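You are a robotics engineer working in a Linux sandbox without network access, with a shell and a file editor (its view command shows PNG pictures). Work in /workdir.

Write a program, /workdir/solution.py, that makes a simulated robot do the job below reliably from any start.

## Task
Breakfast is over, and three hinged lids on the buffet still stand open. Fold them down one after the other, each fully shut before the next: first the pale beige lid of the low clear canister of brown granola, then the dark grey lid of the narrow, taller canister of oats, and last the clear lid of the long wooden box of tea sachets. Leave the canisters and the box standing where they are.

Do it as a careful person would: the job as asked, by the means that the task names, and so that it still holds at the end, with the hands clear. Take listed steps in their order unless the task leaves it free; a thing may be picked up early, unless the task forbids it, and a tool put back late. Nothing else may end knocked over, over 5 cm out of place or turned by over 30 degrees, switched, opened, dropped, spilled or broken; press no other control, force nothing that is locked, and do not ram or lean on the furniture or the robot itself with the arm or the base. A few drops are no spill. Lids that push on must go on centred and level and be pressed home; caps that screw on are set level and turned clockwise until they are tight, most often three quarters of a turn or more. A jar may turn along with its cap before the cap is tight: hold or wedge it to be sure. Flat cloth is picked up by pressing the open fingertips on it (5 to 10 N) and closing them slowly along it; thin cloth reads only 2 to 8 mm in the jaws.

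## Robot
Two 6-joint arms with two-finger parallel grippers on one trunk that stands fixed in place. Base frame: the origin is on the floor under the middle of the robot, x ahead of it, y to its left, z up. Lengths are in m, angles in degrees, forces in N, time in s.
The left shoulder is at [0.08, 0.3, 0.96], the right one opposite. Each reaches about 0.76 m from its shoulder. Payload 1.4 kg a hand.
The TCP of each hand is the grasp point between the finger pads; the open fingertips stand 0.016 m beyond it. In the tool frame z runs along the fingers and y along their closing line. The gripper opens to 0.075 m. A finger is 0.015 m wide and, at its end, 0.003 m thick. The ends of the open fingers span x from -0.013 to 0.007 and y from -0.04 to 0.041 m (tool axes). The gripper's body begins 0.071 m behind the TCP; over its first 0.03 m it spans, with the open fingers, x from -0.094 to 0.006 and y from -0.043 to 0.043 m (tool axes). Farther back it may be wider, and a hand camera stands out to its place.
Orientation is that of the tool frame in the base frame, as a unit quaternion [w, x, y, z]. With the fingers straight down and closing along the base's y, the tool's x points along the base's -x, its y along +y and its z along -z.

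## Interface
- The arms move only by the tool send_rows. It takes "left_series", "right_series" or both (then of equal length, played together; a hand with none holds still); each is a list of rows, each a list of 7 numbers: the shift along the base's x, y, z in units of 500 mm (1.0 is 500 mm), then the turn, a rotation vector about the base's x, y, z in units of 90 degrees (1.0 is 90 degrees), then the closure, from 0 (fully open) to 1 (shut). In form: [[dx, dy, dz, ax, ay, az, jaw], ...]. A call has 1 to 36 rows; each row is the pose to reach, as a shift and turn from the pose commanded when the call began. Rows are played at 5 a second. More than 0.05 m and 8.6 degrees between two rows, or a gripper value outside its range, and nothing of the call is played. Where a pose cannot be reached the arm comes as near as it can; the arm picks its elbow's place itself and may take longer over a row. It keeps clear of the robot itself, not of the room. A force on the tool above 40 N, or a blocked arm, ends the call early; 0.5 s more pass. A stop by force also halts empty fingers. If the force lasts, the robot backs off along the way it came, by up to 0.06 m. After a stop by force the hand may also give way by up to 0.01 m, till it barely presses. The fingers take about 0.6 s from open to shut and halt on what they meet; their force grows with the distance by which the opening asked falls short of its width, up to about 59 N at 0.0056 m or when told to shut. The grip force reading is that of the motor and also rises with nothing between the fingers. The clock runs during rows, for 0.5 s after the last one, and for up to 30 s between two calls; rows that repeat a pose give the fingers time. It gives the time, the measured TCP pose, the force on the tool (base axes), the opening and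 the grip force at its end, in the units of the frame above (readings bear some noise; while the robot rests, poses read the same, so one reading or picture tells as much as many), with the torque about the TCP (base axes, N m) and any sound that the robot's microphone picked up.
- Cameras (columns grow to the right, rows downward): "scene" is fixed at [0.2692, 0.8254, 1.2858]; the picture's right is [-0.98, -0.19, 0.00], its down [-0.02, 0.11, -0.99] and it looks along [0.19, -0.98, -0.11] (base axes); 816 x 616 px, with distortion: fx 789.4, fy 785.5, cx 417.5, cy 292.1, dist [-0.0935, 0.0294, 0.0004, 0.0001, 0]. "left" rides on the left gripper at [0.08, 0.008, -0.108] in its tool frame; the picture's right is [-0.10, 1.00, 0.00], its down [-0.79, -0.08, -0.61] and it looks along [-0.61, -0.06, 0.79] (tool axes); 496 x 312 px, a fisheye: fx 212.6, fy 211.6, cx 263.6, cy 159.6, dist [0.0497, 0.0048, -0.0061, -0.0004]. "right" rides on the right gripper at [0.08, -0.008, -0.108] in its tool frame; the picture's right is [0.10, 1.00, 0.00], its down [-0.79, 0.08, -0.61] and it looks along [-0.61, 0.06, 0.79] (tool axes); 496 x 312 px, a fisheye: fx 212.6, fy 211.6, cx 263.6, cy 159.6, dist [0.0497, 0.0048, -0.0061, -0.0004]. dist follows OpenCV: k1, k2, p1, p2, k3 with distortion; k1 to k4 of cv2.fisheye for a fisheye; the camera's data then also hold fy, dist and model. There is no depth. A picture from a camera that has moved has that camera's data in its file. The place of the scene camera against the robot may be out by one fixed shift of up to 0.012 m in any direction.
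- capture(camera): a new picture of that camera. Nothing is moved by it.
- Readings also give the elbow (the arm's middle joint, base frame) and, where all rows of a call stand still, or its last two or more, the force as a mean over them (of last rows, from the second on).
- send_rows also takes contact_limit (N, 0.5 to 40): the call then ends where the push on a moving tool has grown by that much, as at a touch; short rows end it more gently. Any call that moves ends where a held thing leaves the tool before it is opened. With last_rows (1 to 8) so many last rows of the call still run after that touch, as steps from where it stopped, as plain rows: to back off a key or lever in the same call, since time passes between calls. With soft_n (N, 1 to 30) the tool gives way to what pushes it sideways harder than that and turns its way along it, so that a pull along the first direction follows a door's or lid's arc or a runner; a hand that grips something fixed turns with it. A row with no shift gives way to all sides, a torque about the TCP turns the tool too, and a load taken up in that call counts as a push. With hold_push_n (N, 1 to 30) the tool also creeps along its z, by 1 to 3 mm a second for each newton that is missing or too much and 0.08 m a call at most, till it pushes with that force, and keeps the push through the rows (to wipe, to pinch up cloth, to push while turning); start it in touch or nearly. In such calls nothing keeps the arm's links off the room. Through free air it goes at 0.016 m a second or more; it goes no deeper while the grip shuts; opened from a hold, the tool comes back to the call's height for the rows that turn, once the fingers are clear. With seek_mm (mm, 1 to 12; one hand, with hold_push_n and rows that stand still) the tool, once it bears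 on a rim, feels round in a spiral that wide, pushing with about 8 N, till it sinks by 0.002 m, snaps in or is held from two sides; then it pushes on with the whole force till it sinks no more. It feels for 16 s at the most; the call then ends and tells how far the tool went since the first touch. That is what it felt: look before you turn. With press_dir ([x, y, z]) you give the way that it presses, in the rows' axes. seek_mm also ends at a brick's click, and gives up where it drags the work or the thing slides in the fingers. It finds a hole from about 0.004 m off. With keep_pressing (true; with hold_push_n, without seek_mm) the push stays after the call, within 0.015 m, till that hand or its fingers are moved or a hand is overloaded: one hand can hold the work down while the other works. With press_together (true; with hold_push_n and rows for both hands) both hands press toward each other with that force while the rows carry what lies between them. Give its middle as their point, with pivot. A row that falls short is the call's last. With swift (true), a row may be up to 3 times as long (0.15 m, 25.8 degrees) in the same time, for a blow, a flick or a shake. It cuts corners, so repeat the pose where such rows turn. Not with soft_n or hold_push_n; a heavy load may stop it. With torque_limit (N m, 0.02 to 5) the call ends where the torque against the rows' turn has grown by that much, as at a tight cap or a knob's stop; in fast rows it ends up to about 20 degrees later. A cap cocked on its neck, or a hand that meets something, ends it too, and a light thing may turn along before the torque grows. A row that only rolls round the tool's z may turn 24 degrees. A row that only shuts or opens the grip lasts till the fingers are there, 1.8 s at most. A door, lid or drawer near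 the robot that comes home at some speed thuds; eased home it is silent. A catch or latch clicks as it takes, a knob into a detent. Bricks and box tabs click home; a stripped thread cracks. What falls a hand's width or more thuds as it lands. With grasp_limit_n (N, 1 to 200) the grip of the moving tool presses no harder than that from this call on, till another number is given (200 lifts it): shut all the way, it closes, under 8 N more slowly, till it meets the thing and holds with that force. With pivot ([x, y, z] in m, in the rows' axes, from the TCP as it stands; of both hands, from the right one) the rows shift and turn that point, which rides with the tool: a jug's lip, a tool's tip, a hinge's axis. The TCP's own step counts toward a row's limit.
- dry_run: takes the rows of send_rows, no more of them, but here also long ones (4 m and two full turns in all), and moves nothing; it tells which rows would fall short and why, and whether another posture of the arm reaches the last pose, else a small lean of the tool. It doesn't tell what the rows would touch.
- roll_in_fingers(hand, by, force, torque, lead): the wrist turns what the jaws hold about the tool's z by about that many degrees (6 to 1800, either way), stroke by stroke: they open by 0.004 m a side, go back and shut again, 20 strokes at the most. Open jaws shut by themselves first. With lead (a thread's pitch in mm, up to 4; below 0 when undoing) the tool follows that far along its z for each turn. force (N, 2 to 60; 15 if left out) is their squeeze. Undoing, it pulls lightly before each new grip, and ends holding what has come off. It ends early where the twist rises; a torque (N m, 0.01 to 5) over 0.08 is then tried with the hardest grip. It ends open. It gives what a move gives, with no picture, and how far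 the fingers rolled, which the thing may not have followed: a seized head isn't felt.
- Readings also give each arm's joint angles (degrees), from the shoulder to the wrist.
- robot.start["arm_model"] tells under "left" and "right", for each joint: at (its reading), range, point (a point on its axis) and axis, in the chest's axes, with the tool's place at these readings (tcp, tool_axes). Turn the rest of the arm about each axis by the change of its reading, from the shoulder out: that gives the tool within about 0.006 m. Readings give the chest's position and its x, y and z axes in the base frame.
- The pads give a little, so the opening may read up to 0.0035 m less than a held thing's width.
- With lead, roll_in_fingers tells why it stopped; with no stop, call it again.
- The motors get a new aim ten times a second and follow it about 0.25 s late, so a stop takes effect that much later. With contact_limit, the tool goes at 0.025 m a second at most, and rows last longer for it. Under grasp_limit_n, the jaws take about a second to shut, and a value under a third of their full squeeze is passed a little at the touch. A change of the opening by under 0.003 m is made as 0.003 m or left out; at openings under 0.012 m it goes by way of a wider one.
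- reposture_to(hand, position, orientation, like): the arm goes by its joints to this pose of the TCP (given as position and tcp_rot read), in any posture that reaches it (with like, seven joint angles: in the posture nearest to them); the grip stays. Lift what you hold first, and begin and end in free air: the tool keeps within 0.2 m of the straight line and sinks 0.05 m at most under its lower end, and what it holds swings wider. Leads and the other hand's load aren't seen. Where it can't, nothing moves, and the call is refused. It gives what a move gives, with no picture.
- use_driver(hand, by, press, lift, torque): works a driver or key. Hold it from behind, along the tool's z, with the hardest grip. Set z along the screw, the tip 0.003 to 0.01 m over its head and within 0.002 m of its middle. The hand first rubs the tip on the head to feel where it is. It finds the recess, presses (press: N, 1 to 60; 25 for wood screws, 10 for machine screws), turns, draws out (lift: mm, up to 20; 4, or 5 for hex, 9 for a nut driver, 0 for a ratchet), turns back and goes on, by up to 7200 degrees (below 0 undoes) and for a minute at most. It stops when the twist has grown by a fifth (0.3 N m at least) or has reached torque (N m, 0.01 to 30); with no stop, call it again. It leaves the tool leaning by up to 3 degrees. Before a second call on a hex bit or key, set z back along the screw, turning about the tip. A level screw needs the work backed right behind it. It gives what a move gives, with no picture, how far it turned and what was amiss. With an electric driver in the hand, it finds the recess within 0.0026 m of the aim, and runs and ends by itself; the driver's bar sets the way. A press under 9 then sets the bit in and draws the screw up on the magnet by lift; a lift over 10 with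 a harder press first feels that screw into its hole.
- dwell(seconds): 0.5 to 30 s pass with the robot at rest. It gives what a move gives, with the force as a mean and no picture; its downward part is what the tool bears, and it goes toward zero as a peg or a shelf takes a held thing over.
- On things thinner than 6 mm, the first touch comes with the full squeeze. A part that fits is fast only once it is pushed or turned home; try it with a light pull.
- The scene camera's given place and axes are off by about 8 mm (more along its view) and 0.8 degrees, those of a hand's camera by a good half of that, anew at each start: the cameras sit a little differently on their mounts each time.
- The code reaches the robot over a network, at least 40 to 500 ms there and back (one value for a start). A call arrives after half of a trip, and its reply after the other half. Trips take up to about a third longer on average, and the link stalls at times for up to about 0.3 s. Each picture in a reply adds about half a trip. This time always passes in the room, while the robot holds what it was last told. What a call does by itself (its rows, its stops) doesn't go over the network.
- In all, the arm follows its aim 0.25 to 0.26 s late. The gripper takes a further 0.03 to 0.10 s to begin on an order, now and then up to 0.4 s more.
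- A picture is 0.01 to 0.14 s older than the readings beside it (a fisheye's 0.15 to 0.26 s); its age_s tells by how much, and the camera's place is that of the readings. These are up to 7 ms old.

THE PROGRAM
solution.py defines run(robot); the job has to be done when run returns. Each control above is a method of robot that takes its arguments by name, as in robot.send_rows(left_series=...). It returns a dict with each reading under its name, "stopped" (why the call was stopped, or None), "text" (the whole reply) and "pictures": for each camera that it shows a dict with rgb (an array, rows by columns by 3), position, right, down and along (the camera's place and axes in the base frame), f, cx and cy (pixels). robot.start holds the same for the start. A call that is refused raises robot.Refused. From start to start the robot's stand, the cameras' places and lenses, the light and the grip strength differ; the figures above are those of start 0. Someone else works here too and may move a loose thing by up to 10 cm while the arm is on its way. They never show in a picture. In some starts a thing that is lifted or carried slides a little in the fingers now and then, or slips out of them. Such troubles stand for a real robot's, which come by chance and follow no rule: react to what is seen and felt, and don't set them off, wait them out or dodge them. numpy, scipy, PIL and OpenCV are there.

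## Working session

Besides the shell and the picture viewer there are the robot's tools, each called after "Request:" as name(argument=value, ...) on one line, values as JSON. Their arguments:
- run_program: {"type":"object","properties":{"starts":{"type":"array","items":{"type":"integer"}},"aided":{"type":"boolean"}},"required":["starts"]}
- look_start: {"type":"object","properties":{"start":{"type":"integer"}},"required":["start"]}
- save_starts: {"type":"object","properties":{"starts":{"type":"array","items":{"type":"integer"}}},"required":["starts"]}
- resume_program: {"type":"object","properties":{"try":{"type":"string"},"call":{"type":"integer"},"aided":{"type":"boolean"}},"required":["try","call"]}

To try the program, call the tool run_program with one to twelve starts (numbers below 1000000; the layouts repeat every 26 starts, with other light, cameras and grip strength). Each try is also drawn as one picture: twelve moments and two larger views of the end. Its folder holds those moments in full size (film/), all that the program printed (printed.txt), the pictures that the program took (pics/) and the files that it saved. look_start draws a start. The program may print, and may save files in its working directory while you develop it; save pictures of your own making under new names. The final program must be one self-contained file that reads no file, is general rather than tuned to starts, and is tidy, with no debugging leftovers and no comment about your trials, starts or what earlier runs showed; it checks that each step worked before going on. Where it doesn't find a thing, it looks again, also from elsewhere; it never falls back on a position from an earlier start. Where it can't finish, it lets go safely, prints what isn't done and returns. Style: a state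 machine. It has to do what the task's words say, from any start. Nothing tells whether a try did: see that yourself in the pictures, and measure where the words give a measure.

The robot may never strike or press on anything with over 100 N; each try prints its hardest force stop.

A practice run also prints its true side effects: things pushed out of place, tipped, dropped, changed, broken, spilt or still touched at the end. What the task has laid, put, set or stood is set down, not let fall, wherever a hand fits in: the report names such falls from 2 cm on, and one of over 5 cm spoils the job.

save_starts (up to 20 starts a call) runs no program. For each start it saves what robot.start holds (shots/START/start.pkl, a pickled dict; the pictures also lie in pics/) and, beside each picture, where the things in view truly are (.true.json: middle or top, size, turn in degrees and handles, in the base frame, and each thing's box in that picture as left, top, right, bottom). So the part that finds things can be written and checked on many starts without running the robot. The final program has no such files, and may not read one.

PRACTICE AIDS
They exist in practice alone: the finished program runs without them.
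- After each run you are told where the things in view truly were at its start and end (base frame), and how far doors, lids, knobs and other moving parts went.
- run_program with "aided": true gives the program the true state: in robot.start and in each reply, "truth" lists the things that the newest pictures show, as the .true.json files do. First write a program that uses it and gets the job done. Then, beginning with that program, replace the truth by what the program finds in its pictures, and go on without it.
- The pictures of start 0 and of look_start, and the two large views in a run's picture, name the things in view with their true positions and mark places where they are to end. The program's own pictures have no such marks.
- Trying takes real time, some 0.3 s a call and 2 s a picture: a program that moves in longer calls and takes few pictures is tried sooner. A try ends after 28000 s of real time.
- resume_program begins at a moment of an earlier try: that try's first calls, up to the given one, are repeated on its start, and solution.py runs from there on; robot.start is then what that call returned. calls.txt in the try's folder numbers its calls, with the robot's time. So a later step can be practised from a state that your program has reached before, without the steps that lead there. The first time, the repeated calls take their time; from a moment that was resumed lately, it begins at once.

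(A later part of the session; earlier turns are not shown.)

View /workdir/runs/030_start7806/film.png

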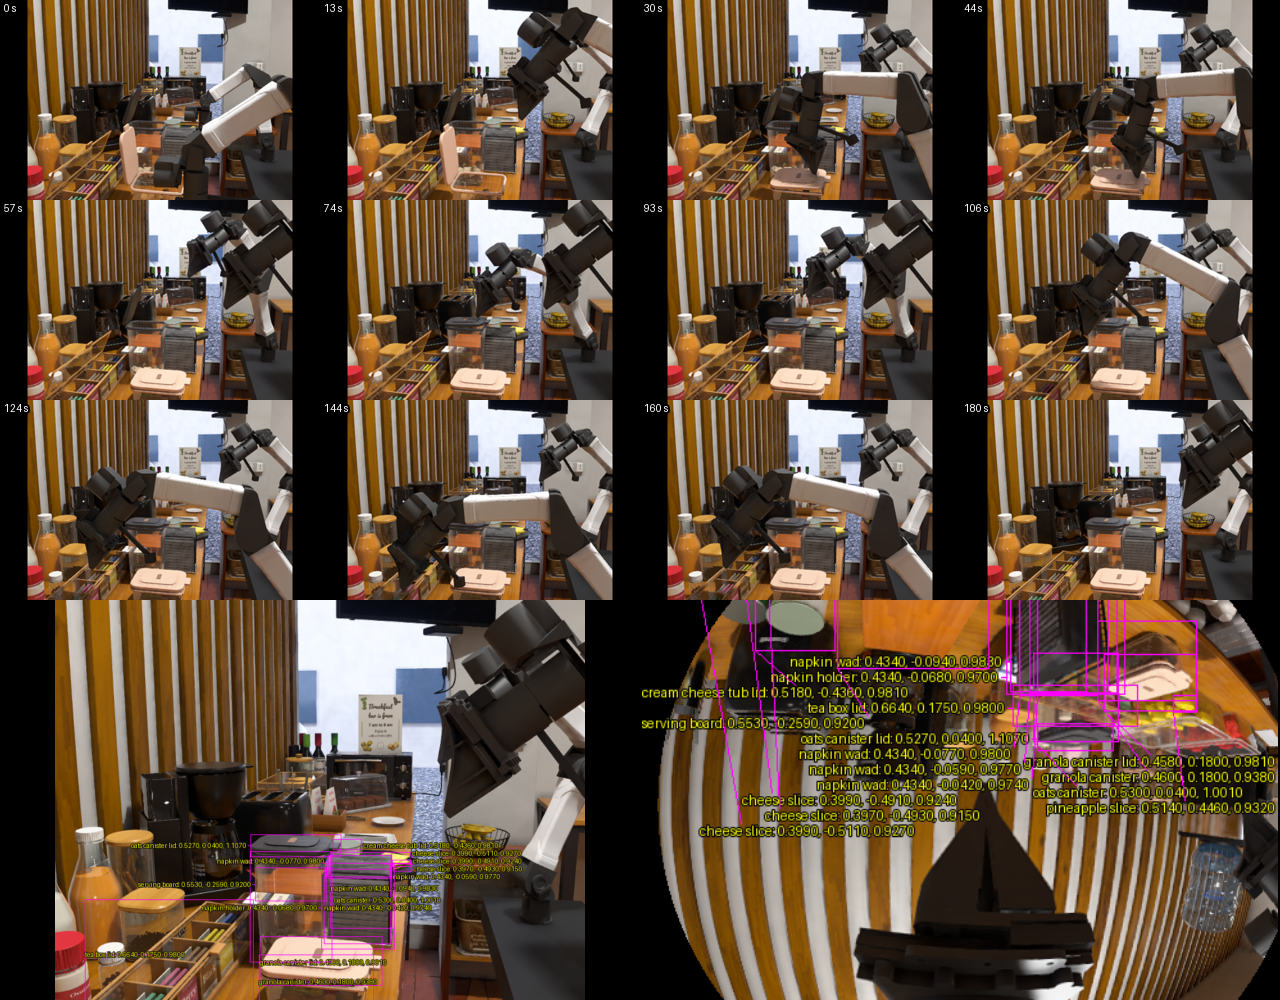

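```bash
cd /workdir && sed -n 1,460p solution.py
```

```text
"""Folds down the three open lids on the buffet: granola, oats, then the tea box.

Each thing is found by matching a model of its edges and colours to the pictures of a
hand camera. The shut fingers hook over the lid, fold it along its arc, and press it
home until its catch clicks. Lengths are in metres, forces in newtons.
"""
from dataclasses import dataclass
from enum import Enum, auto

import cv2
import numpy as np
from scipy.spatial.transform import Rotation

UP = np.array([0.0, 0.0, 1.0])


# ---------------------------------------------------------------- geometry

def unit(v):
    return v / np.linalg.norm(v, axis=-1, keepdims=True)


def turn(vector):
    """Rotation matrix of a rotation vector in radians."""
    return cv2.Rodrigues(np.asarray(vector, float))[0]


def turn_vector(matrix):
    return Rotation.from_matrix(matrix).as_rotvec()


def tool_axes(yaw, tilt):
    """Tool axes with the fingers tilted forward from straight down (degrees)."""
    down = np.diag([-1.0, 1.0, -1.0])
    return turn([0, 0, np.radians(yaw)]) @ turn([0, -np.radians(tilt), 0]) @ down


# ---------------------------------------------------------------- pictures

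# Mean and spread of log(R/G), log(B/G) and log brightness, all against white.
COLOURS = {
    "beige": ((0.14, -0.11, -0.20), (0.10, 0.06, 0.55)),
    "grey": ((0.09, -0.03, -1.15), (0.13, 0.12, 0.60)),
    "button": ((0.17, -0.11, -0.55), (0.07, 0.06, 0.60)),
    "green": ((-0.27, -0.23, -0.95), (0.18, 0.12, 0.50)),
    "magenta": ((0.50, 0.07, -0.80), (0.22, 0.14, 0.50)),
    "brown": ((0.27, -0.35, -0.95), (0.12, 0.14, 0.50)),
    "yellow": ((0.12, -1.05, -0.80), (0.10, 0.35, 0.50)),
    "blue": ((0.08, 0.06, -1.30), (0.14, 0.16, 0.50)),
}


def blur(image, sigma):
    return cv2.GaussianBlur(image, (0, 0), sigma) if sigma else image


class View:
    """A picture of a hand camera, set level by the upright edges that it shows."""

    def __init__(self, picture, tcp, tool, white=None):
        self.rgb = picture["rgb"].astype(np.float32)
        self.eye = np.array(picture["position"], float)
        self.axes = np.array([picture[k] for k in ("right", "down", "along")], float)
        self.focal = float(picture["f"]), float(picture["fy"])
        self.centre = float(picture["cx"]), float(picture["cy"])
        self.dist = [float(k) for k in picture["dist"]]
        rays = self.pixel_rays()
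        self.clear = self.clear_mask(rays, tcp, tool)
        self.edges = self.edge_field()
        self.lean = self.find_lean(rays)
        self.axes = self.axes @ self.lean.T
        log = np.log(blur(self.rgb, 1.0) + 8)
        self.white = self.find_white(log) if white is None else white
        log -= self.white
        self.tint = np.dstack([log[..., 0] - log[..., 1], log[..., 2] - log[..., 1], log.mean(2)])
        self.layers = {}

    def bend(self, angle):
        k1, k2, k3, k4 = self.dist
        a2 = angle * angle
        return angle * (1 + a2 * (k1 + a2 * (k2 + a2 * (k3 + a2 * k4))))

    def pixel_rays(self):
        rows, cols = self.rgb.shape[:2]
        flat = (np.dstack(np.meshgrid(np.arange(cols), np.arange(rows))) - self.centre) / self.focal
        radius = np.maximum(np.linalg.norm(flat, axis=2), 1e-9)
        table = np.linspace(0, 1.6, 800)
        angle = np.interp(radius, self.bend(table), table)
        return np.dstack([flat * (np.sin(angle) / radius)[..., None], np.cos(angle)])

    def project(self, points):
        c = (points - self.eye.astype(np.float32)) @ self.axes.T.astype(np.float32)
        side = np.sqrt(c[..., 0] ** 2 + c[..., 1] ** 2) + 1e-9
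        scale = self.bend(np.minimum(np.arctan2(side, c[..., 2]), 1.6)) / side
        return (c[..., 0] * scale * self.focal[0] + self.centre[0],
                c[..., 1] * scale * self.focal[1] + self.centre[1])

    def clear_mask(self, rays, tcp, tool):
        """Pixels that show neither the shut gripper nor the rim of the lens."""
        way = rays @ self.axes @ tool
        eye = (self.eye - tcp) @ tool
        hit = eye + way * ((0.007 - eye[0]) / np.minimum(way[..., :1], -1e-6))
        back = 0.030 - hit[..., 2]
        half = np.where(back < 0.084, np.minimum(0.005 + 0.48 * back, 0.032), 0.05)
        own = (back > 0) & (np.abs(hit[..., 1]) < half)
        return (~own & (rays[..., 2] > np.cos(np.radians(62)))).astype(np.float32)

    def edge_field(self):
        """Edge strength and direction; the angle is doubled so that the sign drops out."""
        image = blur(np.sqrt(self.rgb + 4), 0.8)
        gx = cv2.Scharr(image, -1, 1, 0) / 32
        gy = cv2.Scharr(image, -1, 0, 1) / 32
        xx, yy, xy = (gx * gx).sum(2), (gy * gy).sum(2), (gx * gy).sum(2)
        size = np.sqrt(xx + yy)
        norm = (size + 1e-6) * (blur(size, 2.5) + size + 0.25) / 2
        return np.dstack([xx - yy, 2 * xy]) * (self.clear / norm)[..., None]

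    def find_lean(self, rays):
        """The rotation by which the hand truly leans against its readings."""
        field = blur(self.edges, 1.5)
        weight = np.linalg.norm(field, axis=2)
        pick = weight > 0.4
        if pick.sum() < 500:
            return np.eye(3)
        half = 0.5 * np.arctan2(field[..., 1], field[..., 0])[pick][:, None]
        along = (np.gradient(rays, axis=0)[pick] * np.cos(half)
                 - np.gradient(rays, axis=1)[pick] * np.sin(half))
        planes = unit(np.cross(rays[pick], along))
        up = read = self.axes @ UP
        for spread in (0.15, 0.1, 0.07, 0.05, 0.04, 0.03, 0.03, 0.03, 0.03):
            w = weight[pick] * np.exp(-0.5 * (planes @ up / spread) ** 2)
            up = np.linalg.eigh((planes * w[:, None]).T @ planes)[1][:, 0]
            up = up * np.sign(up @ read)
        return turn(np.cross(up @ self.axes, UP)) if up @ read > 0.97 else np.eye(3)

    def find_white(self, log):
        pixels = log[(self.clear > 0) & (self.rgb.max(2) < 250)]
        palest = pixels.min(1)
        return np.median(pixels[palest > np.percentile(palest, 85)], axis=0)

    def sample(self, name, sigma, u, v):
        """Values of a blurred layer: 'edges', 'clear' or the likeness to a colour."""
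        if (name, sigma) not in self.layers:
            if name in COLOURS:
                mean, spread = np.float32(COLOURS[name])
                layer = np.exp(-0.5 * (((self.tint - mean) / spread) ** 2).sum(2)) * self.clear
            else:
                layer = getattr(self, name)
            self.layers[name, sigma] = blur(layer.astype(np.float32), sigma)
        return cv2.remap(self.layers[name, sigma], u, v, cv2.INTER_LINEAR)


# ---------------------------------------------------------------- models of the things
# A thing's pose is (x, y, z of the hinge's middle, yaw, lid angle), angles in degrees.
# In the hinge's frame y runs along the hinge and the shut lid reaches out along -x.

def rounded(near, far, half, corner, z):
    """Closed path of a rectangle with round corners."""
    centres = [(-near - corner, half - corner), (corner - far, half - corner),
               (corner - far, corner - half), (-near - corner, corner - half)]
    loop = [(x + corner * np.cos(a), y + corner * np.sin(a), z)
            for k, (x, y) in enumerate(centres)
            for a in np.linspace(k, k + 1, 4) * np.pi / 2]
    return loop + loop[:1]


def tab(edge, z):
    """Path round the tab that stands out from the middle of a lid's front edge."""
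    return [(-edge - out, y, z) for out, y in ((0.003, 0.0155), (0.016, 0.0155), (0.016, -0.0155), (0.003, -0.0155))]


def place(poses, local, on_lid):
    """Vectors of the hinge's frame, turned into the base's axes for every pose."""
    yaw, angle = np.radians(poses[:, 3:].T, dtype=np.float32)[..., None]
    x, y, z = local.astype(np.float32).T
    c = np.where(on_lid, np.cos(angle), np.float32(1))
    s = np.where(on_lid, np.sin(angle), np.float32(0))
    x, z = c * x + s * z, c * z - s * x
    c, s = np.cos(yaw), np.sin(yaw)
    return np.stack([c * x - s * y, s * x + c * y, z], -1)


class Model:
    """What a thing looks like: short pieces of edges, and patches of known colour."""

    def __init__(self, colour=None, stacked=False):
        self.colour = colour      # of the parts inside the outline, if they have just one
        self.stacked = stacked    # the lid lies on the rim, and the two share one outline
        self.pieces = np.zeros((0, 8))
        self.patches = []

    def edge(self, path, on_lid, radius=0.0, step=0.008):
        """Adds a path; with a radius, the outline of a tube along it, on one side."""
        for a, b in zip(np.array(path[:-1]), np.array(path[1:])):
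            n = max(1, round(np.linalg.norm(b - a) / step))
            rows = [[*(a + (b - a) * (k + 0.5) / n), *unit(b - a), on_lid, radius] for k in range(n)]
            self.pieces = np.vstack([self.pieces, rows])

    def bar(self, path, on_lid, radius, step=0.012):
        self.edge(path, on_lid, radius, step)
        self.edge(path, on_lid, -radius, step)

    def patch(self, colour, points, on_lid, weight):
        self.patches.append((colour, np.array(points), on_lid, weight))

    def outline(self, view, poses):
        """Pixels of the edge pieces, their directions there, and which of them bound the thing."""
        on_lid, radius = self.pieces[:, 6] > 0, self.pieces[:, 7:].astype(np.float32)
        middle = place(poses, self.pieces[:, :3], on_lid) + poses[:, None, :3].astype(np.float32)
        along = place(poses, self.pieces[:, 3:6], on_lid)
        outward = unit(np.cross(along, middle - view.eye.astype(np.float32))) * radius
        middle += outward
        bounds = (outward[..., 2] > 0) == on_lid if self.stacked else True
        u, v = view.project(middle)
        u2, v2 = view.project(middle + 0.002 * along)
        size = np.sqrt((u2 - u) ** 2 + (v2 - v) ** 2) + 1e-6
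        return u, v, (u2 - u) / size, (v2 - v) / size, bounds

    def outline_match(self, view, poses, sigma):
        """For every pose and piece: how well it fits the picture, and whether it is in view."""
        u, v, du, dv, bounds = self.outline(view, poses)
        field = view.sample("edges", sigma, u, v)
        match = field[..., 0] * (dv * dv - du * du) - field[..., 1] * 2 * du * dv
        seen = view.sample("clear", sigma, u, v)
        if self.colour:
            out = np.sign(self.pieces[:, 7]).astype(np.float32) * (1.2 + sigma)
            inside = view.sample(self.colour, sigma, u - out * dv, v + out * du)
            outside = view.sample(self.colour, sigma, u + out * dv, v - out * du)
            return 0.5 * match + (inside - outside) * bounds * (2 if self.stacked else 1), seen
        # A thin frame that is seen edge-on fits any straight line, so it counts as unseen.
        normal = place(poses, UP[None], True)[:, 0]
        facing = np.abs((normal * unit(poses[:, :3] - view.eye)).sum(1, keepdims=True))
        return match, seen * np.where(self.pieces[:, 6] > 0, np.minimum(facing / 0.2, 1), 1)

    def colour_score(self, view, poses, sigma):
        score = 0
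        for colour, points, on_lid, weight in self.patches:
            spots = place(poses, points, on_lid) + poses[:, None, :3].astype(np.float32)
            score = score + weight * view.sample(colour, sigma, *view.project(spots)).mean(1)
        return score

    def score(self, view, poses, sigma):
        match, seen = self.outline_match(view, poses, sigma)
        outline = (match * seen + 0.25 * (1 - seen)).mean(1)
        return outline + 0.4 * self.colour_score(view, poses, sigma + 0.5)

    def close_score(self, view, poses, sigma):
        """Score for a picture so close that it shows only a part of the thing."""
        match, seen = self.outline_match(view, poses, sigma)
        return (match * seen).sum(1) / (seen.sum(1) + 5)


def canister(length, width, colour, is_open):
    """A clear canister with a rim and a thick lid, which has a tab and a flap on top."""
    model, side = Model(colour, stacked=not is_open), 1 if is_open else -1
    near, far, half = 0.003, 0.003 + length, width / 2
    middle, z = (near + far) / 2, 0.0 if is_open else 0.009
    model.edge(rounded(near + 0.0013, far - 0.0013, half - 0.0013, 0.018, 0.0045), True, side * 0.0045)
    model.edge(tab(far, 0.0055), True, side * 0.002, 0.005)
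    rim = rounded(near, far, half, 0.018, -0.0035 if is_open else -0.006)
    face = rounded(near + 0.008, far - 0.008, half - 0.008, 0.02, z)
    face += [(-middle + x * length, y * width, z) for x in (-0.2, 0.2) for y in (-0.25, 0, 0.25)]
    model.patch(colour, face, True, 1.0)
    if is_open:
        model.bar(rim, False, 0.0035)
        model.patch(colour, rounded(near - 0.01, far + 0.012, half + 0.012, 0.04, z), True, -0.6)
        model.patch(colour, rim, False, 0.3)
        model.patch(colour, rounded(near + 0.025, far - 0.025, half - 0.025, 0.01, 0), False, -0.3)
    else:
        flap = rounded(middle - 0.37 * length, middle + 0.37 * length, 0.355 * width, 0.021, 0.013)
        model.edge(flap, True, 0, 0.012)
        model.edge(rounded(middle - 0.006, middle + 0.006, 0.014, 0.004, 0.013), True)
        model.edge(rim[3:13], False, -0.0035)
        model.patch(colour, rounded(near - 0.02, far + 0.03, half + 0.02, 0.05, 0.015), True, -0.6)
        model.patch("button", [(-middle, y, 0.013) for y in (-0.008, 0, 0.008)], True, 0.25)
    return model


def tea_box(is_open):
    """A wooden frame with five bays of sachets; the lid is a thin frame with a tab."""
    model, half, far = Model(), 0.169, 0.089
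    frame = [(-0.003, half), (-far, half), (-far, -half), (-0.003, -half), (-0.003, half)]
    model.bar([(x, y, 0.0015) for x, y in frame], True, 0.002, 0.016)
    model.edge(tab(far, 0.0015), True, 0.002 if is_open else -0.002, 0.005)
    for z in (-0.005, -0.071):
        model.bar([(-far, half, z), (-far, -half, z)], False, 0.0027, 0.02)
    for y in np.linspace(-half, half, 6) * 0.99:
        model.bar([(-0.012, y, -0.006), (-far, y, -0.006), (-far, y, -0.071)], False, 0.0013, 0.02)
    bays = np.linspace(half, -half, 11)[1::2]
    for colour, y in zip(("green", "magenta", "brown", "yellow", "blue"), bays):
        label = [(0.005 - far, y + dy, z) for dy in (-0.018, 0, 0.018) for z in (-0.02, -0.035, -0.055)]
        model.patch(colour, label, False, 0.4 if colour in ("green", "magenta") else 0.15)
    return model


@dataclass(frozen=True)
class Lid:
    name: str
    hands: tuple       # in the order in which they look for it
    height: float      # of the hinge above the buffet
    length: float      # from the hinge to the front edge
    width: float
    top: float         # of its upper face above the hinge
    inset: float       # from the front edge to where it is first pressed
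    sighted: float     # least score for a match from afar
    standing: Model
    folded: Model
    see_through: bool = False


def canister_lid(name, hands, height, length, width, colour, sighted):
    models = [canister(length, width, colour, is_open) for is_open in (True, False)]
    return Lid(name, hands, height, length + 0.005, width, 0.011, 0.022, sighted, *models)


def lids_in_order():
    return [
        canister_lid("granola canister", ("left", "right"), 0.076, 0.140, 0.105, "beige", 0.70),
        canister_lid("oats canister", ("right", "left"), 0.202, 0.120, 0.085, "grey", 0.64),
        Lid("tea box", ("left", "right"), 0.079, 0.091, 0.345, 0.004, 0.016, 0.58,
            tea_box(True), tea_box(False), see_through=True),
    ]


# ---------------------------------------------------------------- matching

def refine(score, centre, span, rng, count=1200):
    """Best pose in a box, by a swarm that works from blurred layers to sharp ones."""
    poses = centre + span * rng.uniform(-1, 1, (count, len(centre)))
    poses[0] = centre
    for sigma, keep, rounds in ((3, 150, 6), (1.6, 80, 12), (0.7, 40, 30)):
        values = score(poses, sigma)
        best = np.argsort(-values)[:keep]
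        poses, values = poses[best], values[best]
        for _ in range(rounds):
            a, b = rng.integers(len(poses), size=(2, len(poses)))
            mix, pull = rng.uniform(0, 0.7, (2, len(poses), 1))
            rival = poses + mix * (poses[a] - poses[b]) + pull * (poses[values.argmax()] - poses)
            rival += rng.normal(size=poses.shape) * span * 0.015 * sigma
            rival = np.clip(rival, centre - span, centre + span)
            result = score(rival, sigma)
            better = result > values
            poses[better], values[better] = rival[better], result[better]
    return float(values.max()), poses[values.argmax()]


def best_of(results):
    return max(results, key=lambda result: result[0])


def search(view, model, centre, span, rng):
    """Score and pose of the best match in a wide box; colours pick the places to try."""
    poses = centre + span * rng.uniform(-1, 1, (60000, 5))
    values = np.concatenate([model.colour_score(view, part, 3) for part in np.split(poses, 12)])
    poses = poses[np.argsort(-values)[:3000]]
    poses = poses[np.argsort(-model.score(view, poses, 3))]
    reach = np.array([0.05, 0.04, 0.03, 15, span[4]])
    results = []
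    while len(poses) and len(results) < 10:
        start = np.r_[poses[0, :4], centre[4]]
        results.append(refine(lambda p, sigma: model.score(view, p, sigma), start, reach, rng))
        poses = poses[np.linalg.norm(poses[:, :3] - start[:3], axis=1) > 0.035]
    return best_of(results)


def track(view, model, centre, span, rng, close=False):
    """Score and pose of the best match near to where the thing was last seen."""
    score = model.close_score if close else model.score

    def held(poses, sigma):
        shift = np.linalg.norm(poses[:, :3] - centre[:3], axis=1)
        return score(view, poses, sigma) - 0.05 * np.minimum(shift / 0.03, 1.5) ** 2

    return best_of(refine(held, centre, span, rng) for _ in range(6))


# ---------------------------------------------------------------- the arms

TIP = np.array([0.007, 0.0, 0.016])          # lower edge of the fingertips, in tool axes
CAMERA = np.array([0.08, 0.0, -0.108])       # in tool axes
STIFFNESS = np.array([80.0, 80.0, 80.0, 10.0, 10.0, 10.0])    # of the joints, N m / rad


class Setback(Exception):
    """A move was stopped or cannot be made."""


class Chain:
    """Kinematics of one arm; joint angles are in radians."""

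    def __init__(self, start, side):
        model, chest = start["arm_model"][side], np.array(start["chest position"])
        axes = np.array(model["axis"])
        self.real = np.linalg.norm(axes, axis=1) > 0.5
        self.axes = unit(axes[self.real])
        self.points = np.array(model["point"])[self.real] + chest
        self.home = np.radians(model["at"])[self.real]
        self.low, self.high = np.radians(np.array(model["range"]) + [2, -2])[self.real].T
        self.low[2] = np.radians(24)    # keeps the elbow from stretching straight
        self.tcp = np.array(model["tcp"]) + chest
        self.tool = Rotation.from_matrix(np.array(model["tool_axes"]).T).as_matrix()

    def forward(self, joints):
        """TCP, tool axes, and a point on and the direction of every joint's axis."""
        rotation, shift, points, axes = np.eye(3), np.zeros(3), [], []
        for point, axis, change in zip(self.points, self.axes, joints - self.home):
            points.append(rotation @ point + shift)
            axes.append(rotation @ axis)
            rotation = rotation @ turn(axis * change)
            shift = points[-1] - rotation @ point
        return rotation @ self.tcp + shift, rotation @ self.tool, np.array(points), np.array(axes)

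    def inverse(self, tcp, tool):
        """Joint angles for a pose, or None where it is out of reach."""
        joints = self.home
        for _ in range(30):
            at, axes_at, points, axes = self.forward(joints)
            error = np.r_[tcp - at, 0.2 * cv2.Rodrigues(tool @ axes_at.T)[0].ravel()]
            if np.linalg.norm(error) < 3e-4:
                return joints
            jacobian = np.vstack([np.cross(axes, at - points).T, 0.2 * axes.T])
            step = np.linalg.solve(jacobian.T @ jacobian + 1e-5 * np.eye(6), jacobian.T @ error)
            joints = np.clip(joints + step * min(1, 0.5 / np.abs(step).max()), self.low, self.high)
        return None

    def pressing(self, joints, force):
        """Joint angles to ask for so that the resting fingertips push with this force."""
        tcp, tool, points, axes = self.forward(joints)
        return joints + np.cross(axes, tcp + tool @ TIP - points) @ force / STIFFNESS

    def allows(self, joints):
        return bool(np.all((joints >= self.low) & (joints <= self.high)))


class Arm:
    """One arm with shut fingers. A pose of the hand is a pair (TCP, tool axes)."""

    def __init__(self, robot, side):
        self.robot, self.side = robot, side
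        self.outward = 1 if side == "left" else -1
        self.chain = Chain(robot.start, side)
        self.reading = robot.start
        self.aim = self.pose()
        self.slack = np.zeros(3)    # from the fingertips as read to the fingertips as seen
        self.white = None
        self.clicks = 0

    def pose(self):
        w, x, y, z = self.reading[self.side + "_tcp_rot"]
        return np.array(self.reading[self.side + "_position"]), Rotation.from_quat([x, y, z, w]).as_matrix()

    def joints(self):
        return np.radians(self.reading[self.side + "_joint angles"])[self.chain.real]

    def tip(self):
        tcp, tool = self.pose()
        return tcp + tool @ TIP + self.slack

    def heading(self, point):
        """Direction from the shoulder to a point, in degrees."""
```

```bash
cd /workdir && sed -n 460,879p solution.py; cat dbg.py
```

```text
        """Direction from the shoulder to a point, in degrees."""
        x, y = (point - self.chain.points[0])[:2]
        return np.degrees(np.arctan2(y, x))

    def tip_pose(self, tip, tool):
        return tip - self.slack - tool @ TIP, tool

    def reaches(self, pose):
        return self.chain.inverse(*pose) is not None

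    def first_in_reach(self, poses):
        for pose in poses:
            if self.reaches(pose):
                return pose
        raise Setback("it is out of reach")

    def station(self, x, y, z, yaw, tilt):
        """A pose given for the left hand, mirrored for the right one."""
        tcp = np.array([x, y * self.outward, z])
        return self.first_in_reach((tcp, tool_axes(yaw * self.outward, t)) for t in np.arange(tilt, 90, 2))

    def listen(self, reply):
        self.clicks += sum("heard" in line and "click" in line for line in reply["text"].splitlines())

    def move(self, poses, step=0.03):
        """Goes through the poses in straight lines and comes to rest at the last."""
        path = [self.aim]
        for tcp, tool in poses:
            tcp0, tool0 = path[-1]
            twist = turn_vector(tool @ tool0.T)
            count = int(max(np.linalg.norm(tcp - tcp0) / step, np.linalg.norm(twist) / np.radians(6))) + 1
            shares = np.arange(1, count + 1) / count
            path += [(tcp0 + (tcp - tcp0) * share, turn(twist * share) @ tool0) for share in shares]
        path = path[1:] + [path[-1]] * 2
        for first in range(0, len(path), 36):
            self.send(path[first:first + 36])

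    def send(self, path):
        tcp0, tool0 = self.aim
        rows = [np.r_[(tcp - tcp0) / 0.5, turn_vector(tool @ tool0.T) / (np.pi / 2), 1].tolist()
                for tcp, tool in path]
        try:
            self.reading = self.robot.send_rows(**{self.side + "_series": rows})
        except self.robot.Refused as refusal:
            raise Setback(f"a move was refused ({refusal})") from refusal
        self.listen(self.reading)
        self.aim = path[-1]
        if self.reading["stopped"] or "out of reach" in self.reading["text"]:
            self.aim = self.pose()
            raise Setback(f"a move ended early ({self.reading['stopped'] or 'out of reach'})")

    def lift_off(self):
        """Draws the fingers up and back; the second move makes up for an aim lost at a stop."""
        tcp, tool = self.pose()
        lifted = [(tcp + UP * up - tool[:, 2] * back, tool) for up, back in ((0.05, 0.03), (0.02, 0.04), (0, 0.04))]
        clear = next(filter(self.reaches, lifted), (tcp, tool))
        self.move([clear])
        self.aim = self.pose()
        self.move([clear])

    def look(self):
        reply = self.robot.capture(camera=self.side)
        self.listen(reply)
        tcp, tool = self.pose()
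        view = View(reply["pictures"][self.side], tcp, tool, self.white)
        self.white = view.white
        self.slack = (view.lean - np.eye(3)) @ (tcp + tool @ TIP - view.eye)
        return view


# ---------------------------------------------------------------- where the hand goes

def lid_axes(pose, angle):
    """Directions from the hinge to the front edge, along the hinge, and out of the upper face."""
    axes = turn([0, 0, np.radians(pose[3])]) @ turn([0, np.radians(angle), 0])
    return -axes[:, 0], axes[:, 1], axes[:, 2]


def lid_point(lid, pose, angle, out, aside):
    """A point on the lid's upper face with the lid at this angle."""
    front, hinge, normal = lid_axes(pose, angle)
    return pose[:3] + out * front + aside * hinge + lid.top * normal


def ahead(tool):
    """The level direction in which the fingers point."""
    return unit(tool[:, 2] * [1, 1, 0])


def viewpoint(arm, lid, pose, aside):
    """A pose from which the camera looks down on the whole thing, just past the fingers."""
    target = lid_point(lid, pose, 0, 0.045, aside / 2) + UP * (0.45 * lid.length - 0.025)
    yaw = arm.heading(target)

    def looking(distance, dip):
        tool = tool_axes(yaw, 90 - dip - 17)
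        return target - distance * tool_axes(yaw, 90 - dip)[:, 2] - tool @ CAMERA, tool

    return arm.first_in_reach(looking(distance, dip) for distance in (0.34, 0.40) for dip in range(34, 10, -2))


def hook_pose(arm, lid, pose, aside, angle, lifted=False):
    """The fingers lie over the edge of a steep lid, and their tips on the face of a flat one."""
    steep = np.interp(angle, [12, 45], [0, 1])
    edge = lid_point(lid, pose, angle, lid.length + 0.005 * steep, aside)
    front, _, normal = lid_axes(pose, angle)
    overlap = 0.024 + 0.008 * steep

    def tilted(tilt):
        tool = tool_axes(arm.heading(edge), tilt)
        over = np.clip(0.5 + tool[:, 2] @ normal / 0.3, 0, 1)
        tip = edge + overlap * (over * tool[:, 2] - (1 - over) * front)
        if lifted:
            tip[2] = edge[2] + HEADROOM
        return arm.tip_pose(tip, tool)

    return arm.first_in_reach(tilted(tilt) for tilt in range(12, 120, 2))


def hover_pose(arm, spot, tool):
    return arm.tip_pose(spot + UP * 0.035 - tool[:, 2] * 0.045, tool)


def push(tool, force):
    """A downward force; its slight slant keeps the fingertips from creeping off the edge."""
    return force * (0.04 * ahead(tool) - UP)


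def press_tool(arm, spot):
    """The steepest tool axes that let the hand hover over the spot, feel for it and press it."""
    for tilt in range(16, 80, 2):
        tool = tool_axes(arm.heading(spot), tilt)
        joints = arm.chain.inverse(*arm.tip_pose(spot, tool))
        beyond = arm.tip_pose(spot + ahead(tool) * 0.012 + UP * 0.025, tool)
        if (joints is not None and arm.chain.allows(arm.chain.pressing(joints, push(tool, HARDEST_PRESS)))
                and arm.reaches(beyond) and arm.reaches(hover_pose(arm, spot, tool))):
            return tool
    raise Setback("it cannot be pressed from here")


def place_along_hinge(arm, lid, pose, neighbours):
    """How far from the middle of a wide lid to work, so that the camera passes its neighbours."""
    def room(aside):
        spot = lid_point(lid, pose, 0, lid.length - lid.inset, aside)
        camera = spot + tool_axes(arm.heading(spot), 55) @ (CAMERA - TIP)
        gaps = [0.07]
        for other, at in neighbours:
            front, hinge, _ = lid_axes(at, 0)
            offset = camera - lid_point(other, at, 0, other.length / 2, 0)
            gaps.append(max(abs(offset @ front) - other.length / 2 - 0.02,
                            abs(offset @ hinge) - other.width / 2, offset[2]))
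        return min(gaps) - 0.1 * abs(aside)

    return max(np.linspace(-1, 1, 9) * max(lid.width / 2 - 0.06, 0), key=room)


# ---------------------------------------------------------------- the job

BUFFET_TOP = 0.90       # the search covers 0.06 m more and less
HEADROOM = 0.04         # by which the fingertips pass over the edge of a standing lid
HARDEST_PRESS = 30
MOST_YIELD = 40         # degrees by which the soft joints may give way in all, in a press
FOLDED = 20             # degrees; a lid below this lies on its catch or nearly
STEEP = 45              # degrees; a lid above this stands open
NEAR = (0.035, 0.035, 0.025, 8)     # spans of x, y, z and yaw for a thing that has stayed
FAR = (0.12, 0.12, 0.03, 12)        # and for one that may have been moved
SURE = 0.70             # least score from a viewpoint
STILL_THERE = 0.42      # least score of a part seen from close by
STAYED = 0.55           # least score of a lid that was worked on, at its known place
MOST_SETBACKS = 8       # for each lid
STATIONS = ((0.28, 0.23, 1.22, -18), (0.28, 0.30, 1.25, -34),
            (0.30, 0.14, 1.25, -6), (0.28, 0.28, 1.22, 10))


class State(Enum):
    RAISE = auto()
    FIND = auto()
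    INSPECT = auto()
    APPROACH = auto()
    FOLD = auto()
    CHECK = auto()
    PRESS = auto()
    WITHDRAW = auto()
    RECOVER = auto()
    GIVE_UP = auto()
    DONE = auto()


class Job:
    """The state machine. Each state is the method of its name and returns the next state."""

    def __init__(self, robot):
        self.arms = {side: Arm(robot, side) for side in ("left", "right")}
        self.rng = np.random.default_rng(0)
        self.todo = lids_in_order()
        self.shut = []
        self.trouble = None
        self.begin_lid()

    @property
    def lid(self):
        return self.todo[0]

    def begin_lid(self):
        self.arm = None
        self.pose = None
        self.aside = self.nudge = self.offset = 0.0
        self.way_back = []
        self.touched = False
        self.looks = self.setbacks = self.full_presses = 0
        for arm in self.arms.values():
            arm.clicks = 0

    def run(self):
        state = State.RAISE
        while state is not State.DONE:
            try:
                state = getattr(self, "do_" + state.name.lower())()
            except Setback as setback:
                state = self.setback(str(setback), State.RECOVER)

    def setback(self, trouble, state):
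        self.trouble = trouble
        self.setbacks += 1
        return state if self.setbacks <= MOST_SETBACKS else State.GIVE_UP

    def rest(self):
        """Takes the working hand back to its place above the buffet's edge."""
        if self.arm:
            self.arm.move(self.way_back + [self.arm.station(*STATIONS[0], 52)])
        self.way_back = []

    def spot(self):
        """Where the lid is pressed."""
        return lid_point(self.lid, self.pose, 0, self.lid.length - self.lid.inset + self.nudge, self.aside)

    def best_fit(self, view, match, span):
        """Score and pose of the thing around its last place; in doubt, its lid counts as standing."""
        def fit(model, angle, spread):
            return match(view, model, np.r_[self.pose[:4], angle], np.r_[span, spread], self.rng)

        standing = fit(self.lid.standing, 80, 42)
        folded = fit(self.lid.folded, 21, 24) if self.touched else standing
        return folded if folded[0] > standing[0] + 0.03 else standing

    def do_raise(self):
        for arm in self.arms.values():
            way = [arm.station(0.28, 0.30, 1.00, 0, 5), arm.station(0.27, 0.26, 1.10, -12, 27)]
            arm.move([pose for pose in way if pose[0][2] > arm.pose()[0][2]] + [arm.station(*STATIONS[0], 52)])
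        return State.FIND

    def do_find(self):
        """Searches the whole buffet, from another station or with the other hand each time."""
        lid = self.lid
        if self.looks >= 3 * len(STATIONS):
            self.trouble = "it was not found"
            return State.GIVE_UP
        lap, index = divmod(self.looks, len(STATIONS))
        self.looks += 1
        arm = self.arms[lid.hands[lap % 2]]
        if arm is not self.arm or self.way_back:
            self.rest()
            self.arm = arm
        hinge = BUFFET_TOP + lid.height
        elevation = np.degrees(np.arctan2(hinge + lid.length + 0.015 - STATIONS[index][2], 0.42))
        arm.move([arm.station(*STATIONS[index], 63 + elevation)])
        centre, span = np.array([[0.65, 0, hinge, 0, 80], [0.25, 0.45, 0.06, 20, 42]])
        score, pose = search(arm.look(), lid.standing, centre, span, self.rng)
        if score > lid.sighted:
            self.pose, self.touched = pose, False
        return State.INSPECT if score > lid.sighted or self.touched else State.FIND

    def do_inspect(self):
        """Measures the thing's place and its lid's angle from a good viewpoint."""
        arm, lid = self.arm, self.lid
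        self.aside = place_along_hinge(arm, lid, self.pose, self.shut)
        try:
            self.way_back = [viewpoint(arm, lid, self.pose, self.aside)]
        except Setback:
            return State.FIND
        arm.move(self.way_back)
        view = arm.look()
        score, pose = self.best_fit(view, search, FAR)
        near_score, near_pose = self.best_fit(view, track, NEAR) if self.touched else (0, None)
        if near_score > max(STAYED, score - 0.15):
            score, pose = near_score, near_pose
        elif score < SURE:
            return State.FIND
        moved = np.linalg.norm(pose[:3] - self.pose[:3])
        self.pose, self.offset = pose, 0.0
        if moved > 0.06:
            return self.setback("it was not where it had been seen", State.INSPECT)
        if pose[4] > STEEP and score >= SURE:
            return State.APPROACH
        return State.CHECK if arm.clicks and pose[4] < FOLDED else State.FOLD

    def do_approach(self):
        """Stops just short of the lid and makes sure that it still stands there."""
        arm = self.arm
        tcp, tool = hook_pose(arm, self.lid, self.pose, self.aside, self.pose[4] + 8, lifted=True)
        tcp = tcp - 0.09 * ahead(tool)
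        arm.move([arm.first_in_reach((tcp, tool @ turn([0, -np.radians(more), 0])) for more in range(0, 40, 2))])
        slack, view = arm.slack, arm.look()
        spans = np.array([[reach, reach, 0.02, 5, 0] for reach in (0.025, 0.11)])
        score, pose = best_of(track(view, self.lid.standing, self.pose, span, self.rng, close=True) for span in spans)
        if score < STILL_THERE or np.linalg.norm(pose[:2] - self.pose[:2]) > 0.028:
            return self.setback("it was not where it had been seen", State.INSPECT)
        self.offset = pose - self.pose + np.r_[slack - arm.slack, 0, 0]
        arm.slack = slack
        return State.FOLD

    def lead_down(self, start, end, offset=0.0):
        """Hooks the fingers over a lid that stands at up to one angle and leads it down to another.

        The arm's error changes with its posture, so an offset seen up at the standing lid fades on the way.
        """
        def hook(angle, lifted=False):
            pose = self.pose + offset * np.interp(angle, [25, 55], [0, 1])
            return hook_pose(self.arm, self.lid, pose, self.aside, angle, lifted)

        above, arc = hook(start + 8, lifted=True), [hook(angle) for angle in np.linspace(start + 13, end, 16)]
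        self.arm.move([above])
        self.arm.move(arc, step=0.01)

    def do_fold(self):
        """Leads the lid down along its arc until it lies on its catch."""
        self.touched, self.arm.clicks = True, 0
        self.lead_down(max(self.pose[4], STEEP), -1, self.offset)
        return State.CHECK

    def do_check(self):
        """Hovers over the lid and looks whether it is still open, folded or shut."""
        arm = self.arm
        arm.move([hover_pose(arm, self.spot(), press_tool(arm, self.spot()))])
        score, pose = self.best_fit(arm.look(), track, NEAR)
        if score < STAYED or pose[4] > FOLDED:
            return self.setback("its lid did not fold down", State.INSPECT)
        self.pose = pose
        flush = self.full_presses >= 5 and pose[4] < 1.2
        return State.WITHDRAW if (arm.clicks and pose[4] < 6) or flush else State.PRESS

    def set_down(self, spot, tool):
        """Lowers the fingertips onto the spot, and once more where they land beside it."""
        arm = self.arm
        shift, clear = np.zeros(3), UP * (0.016 + self.lid.length * np.sin(np.radians(self.pose[4])))
        for _ in range(3):
            arm.move([arm.tip_pose(spot + shift + up, tool) for up in (clear, -UP * 0.004)], step=0.008)
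            miss = (spot - arm.tip()) * [1, 1, 0]
            if np.linalg.norm(miss) < 0.004:
                break
            shift, clear = np.clip(shift + miss, -0.012, 0.012), UP * 0.02

    def bears_on_lid(self, force):
        """Whether the fingertips are still on the lid; a load makes them read low and short."""
        drift = self.arm.tip() - self.spot()
        to_edge = self.lid.inset - self.nudge - drift @ lid_axes(self.pose, 0)[0] - 0.45 * drift[2]
        return to_edge > 0 and np.linalg.norm(drift[:2]) < 0.022 and drift[2] > -0.016 - 0.001 * force

    def do_press(self):
        """Presses harder and harder until the catch clicks, and eases off again."""
        arm, tool = self.arm, press_tool(self.arm, self.spot())
        clicks, slipped = arm.clicks, False
        if self.lid.see_through:    # ajar, such a lid looks much as it does lying flat
            self.lead_down(30, 8)
        self.set_down(self.spot(), tool)
        touch, joints = arm.aim, arm.joints()
        give = arm.chain.pressing(joints, push(tool, 1)) - joints
        offset = arm.pose()[0] - arm.chain.forward(joints)[0]

        def pressing(newtons):
            tcp, axes = arm.chain.forward(joints + give * newtons)[:2]
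            return tcp + offset, axes

        for force in np.arange(4, min(HARDEST_PRESS + 1, MOST_YIELD / np.degrees(np.abs(give).sum())), 2):
            arm.move([pressing(force)], step=0.01)
            slipped = not self.bears_on_lid(force)
            if arm.clicks > clicks or slipped:
                break
        else:
            if self.full_presses:    # a stiff catch gets a brief, firmer push on top
                rise = 3 if self.full_presses == 1 else 5
                arm.move([pressing(force + rise * k) for k in (1, 2, 3, 2, 1, 0)], step=0.05)
        if arm.tip()[2] > self.spot()[2] - 0.035:    # from below the edge, that would push the thing
            arm.move([touch], step=0.02)
        if arm.clicks > clicks:
            return State.CHECK
        self.full_presses += not slipped
        self.nudge = np.clip(self.nudge + (-0.005 if slipped else 0.004), -0.012, self.lid.inset - 0.005)
        return self.setback("the fingers slipped on its lid" if slipped else "its catch did not click", State.CHECK)

    def do_withdraw(self):
        self.rest()
        outcome = "is shut" if self.arm.clicks else "lies flush, but its catch was not heard"
        print(f"The lid of the {self.lid.name} {outcome}.")
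        self.shut.append((self.todo.pop(0), self.pose))
        self.begin_lid()
        return State.FIND if self.todo else State.DONE

    def do_recover(self):
        if self.arm is None:
            return State.RAISE
        self.arm.lift_off()
        if self.way_back:
            return State.INSPECT
        self.rest()
        return State.FIND

    def do_give_up(self):
        for step in (self.arm.lift_off, self.rest) if self.arm else ():
            try:
                step()
            except Setback as setback:
                print(f"While drawing the hand back, {setback}.")
        print(f"Stopped at the {self.lid.name}: {self.trouble}.")
        print("Not shut: " + ", ".join(f"the lid of the {lid.name}" for lid in self.todo) + ".")
        return State.DONE


def run(robot):
    Job(robot).run()


# ======== development instrumentation
import pickle, builtins
_f = open('out.txt', 'w'); _LOG = []; _TR = {}; _ST = ['']; _SUM = []
def _p(*a): builtins.print(*a, file=_f, flush=True)
def print(*a): _p(*a); (builtins.print(*a) if 'is shut' not in a[0] else None)
np.set_printoptions(precision=3, suppress=True, linewidth=200)
def _lids(r):
    o = []
    for t in r.get('truth') or []:
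        _TR[t['name']] = t
        if "now" in t: o.append(f"{t['name'][:4]}={t['now']}" + (f"@{t['pivot']}" if t["name"][0] == "t" else ""))
    return ' '.join(o)
_send = Arm.send
def _s(self, path):
    try: _send(self, path)
    finally:
        r = self.reading
        _p('   ', self.side[0], 't', r['time_s'], 'cmd', path[-1][0], 'tilt %.0f' % np.degrees(np.arccos(-path[-1][1][2, 2])), 'err', np.round((self.pose()[0] - path[-1][0]) * 1e3), 'tip', self.tip(), 'F', r.get(self.side + '_mean force'), r['stopped'], [l for l in r['text'].split('\n') if 'heard' in l or 'reach' in l], _lids(r))
Arm.send = _s
_look = Arm.look
class _R:
    def __init__(s, r): s.r = r
    def __getattr__(s, k): return getattr(s.r, k)
    def capture(s, **k):
        s.last = s.r.capture(**k); return s.last
def _l(self):
    v = _look(self); r = self.robot.last; _lids(r)
    _LOG.append(dict(tag=_ST[0], side=self.side, pic=r['pictures'][self.side], m={k: x for k, x in self.reading.items() if k != 'pictures'}, TR=dict(_TR), white=self.white, fits=[]))
    _p('    lean', np.degrees(turn_vector(v.lean)).round(1), 'slack', (self.slack * 1e3).round())
    return v
Arm.look = _l
def _wrapfit(fn):
    def w(view, m, centre, span, rng, **k):
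        sc, p = fn(view, m, centre, span, rng, **k); _LOG[-1]['fits'].append((sc, p, centre))
        _p('    ', fn.__name__, '%.2f' % sc, p, 'shift', np.round((p - centre)[:3] * 1e3)); _SUM.append('%.0f' % (sc * 100)); return sc, p
    return w
search = _wrapfit(search); track = _wrapfit(track)
def _wrap(name):
    fn = getattr(Job, name)
    def w(self):
        _ST[0] = (self.lid.name[0] if self.todo else '') + name[3:]; _p(_ST[0]); _SUM.append(name[3:5].upper())
        try: return fn(self)
        except Setback as e: _p('SETBACK', e); _SUM.append('!' + str(e)[:70]); raise
    setattr(Job, name, w)
for _n in [n for n in dir(Job) if n.startswith('do_')]: _wrap(_n)
def run(robot):
    try: Job(_R(robot)).run()
    finally:
        pickle.dump(_LOG, open('log.pkl', 'wb')); _p('SUM', ' '.join(_SUM)); builtins.print(' '.join(_SUM).replace('FI', '\nFI'))
```

```bash
cd /workdir && cat final_v2.py dbg.py > solution.py && python3 -c "import ast;ast.parse(open('solution.py').read())"
```

```text
(no output)
```

Request:
run_program(starts=[7806])

```text
start 7806: the program ran to its end; ended at 179 s after 73 calls; force stops 1, the hardest at 40 N; side effects: none; picture: runs/031_start7806/film.png
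truly, at the start (base frame, m): granola canister lid middle [0.545, 0.18, 1.051], turned to 95.0 degrees (shut 0.0, open 150.0); oats canister lid middle [0.575, 0.04, 1.165], turned to 70.0 degrees (shut 0.0, open 150.0); tea box lid middle [0.692, 0.175, 1.022], turned to 65.0 degrees (shut 0.0, open 100.0); granola canister middle [0.46, 0.18, 0.938], turned -90.0 degrees; cheese slice middle [0.397, -0.493, 0.915], turned -38.0 degrees; cheese slice middle [0.399, -0.491, 0.924], turned 40.0 degrees; cheese slice middle [0.41, -0.496, 0.912], turned -64.0 degrees; cheese slice middle [0.411, -0.5, 0.921], turned 14.0 degrees; cheese slice middle [0.399, -0.511, 0.927], turned 66.0 degrees; cheese slice middle [0.401, -0.513, 0.918], turned -12.0 degrees; cheese slice middle [0.403, -0.513, 0.909], turned -90.0 degrees; cheese platter middle [0.458, -0.496, 0.908], turned -90.0 degrees; serving board middle [0.553, -0.259, 0.92], turned -90.0 degrees; pineapple slice middle [0.509, 0.456, 0.913], turned -93.0 degrees; pineapple slice middle [0.514, 0.446, 0.932], turned 95.0 degrees; cream cheese tub middle [0.518, -0.436, 0.943], turned -75.0 degrees
truly, at the end (base frame, m): granola canister lid middle [0.458, 0.18, 0.981], turned to -0.0 degrees (shut 0.0, open 150.0); oats canister lid middle [0.527, 0.04, 1.107], turned to -0.0 degrees (shut 0.0, open 150.0); tea box lid middle [0.664, 0.175, 0.98], turned to -0.0 degrees (shut 0.0, open 100.0); napkin wad middle [0.434, -0.094, 0.983], turned -90.0 degrees; napkin wad middle [0.434, -0.077, 0.98], turned -90.0 degrees; napkin wad middle [0.434, -0.059, 0.977], turned -90.0 degrees; granola canister middle [0.46, 0.18, 0.938], turned -90.0 degrees; napkin wad middle [0.434, -0.042, 0.974], turned -90.0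 degrees; napkin holder middle [0.434, -0.068, 0.97], turned -90.0 degrees; oats canister middle [0.53, 0.04, 1.001], turned -90.0 degrees; cream cheese tub lid middle [0.518, -0.436, 0.981], turned -75.0 degrees; serving board middle [0.553, -0.259, 0.92], turned -90.0 degrees; cheese slice middle [0.399, -0.491, 0.924], turned 40.0 degrees; pineapple slice middle [0.514, 0.446, 0.932], turned 95.0 degrees; cheese slice middle [0.397, -0.493, 0.915], turned -38.0 degrees; cheese slice middle [0.399, -0.511, 0.927], turned 66.0 degrees
truly, parts that move: granola canister lid turns from 0 (shut) to 150 (open) degrees: 95 at the start, -0 to 95 on the way, -0 at the end; oats canister lid turns from 0 (shut) to 150 (open) degrees: 70 at the start, -0 to 70 on the way, -0 at the end; tea box lid turns from 0 (shut) to 100 (open) degrees: 65 at the start, -0 to 65 on the way, -0 at the end
RA 
FI 128 IN 119 AP 80 80 FO CH 44 78 PR CH 32 86 WI 
FI 84 IN 87 AP 66 66 FO CH 34 91 PR CH 28 90 WI 
FI 67 IN 93 AP 71 71 FO CH 87 100 PR !a move ended early (stopped in row 2 (left hand): the force on the too RE IN 80 91 79 91 CH 83 103 WI
```

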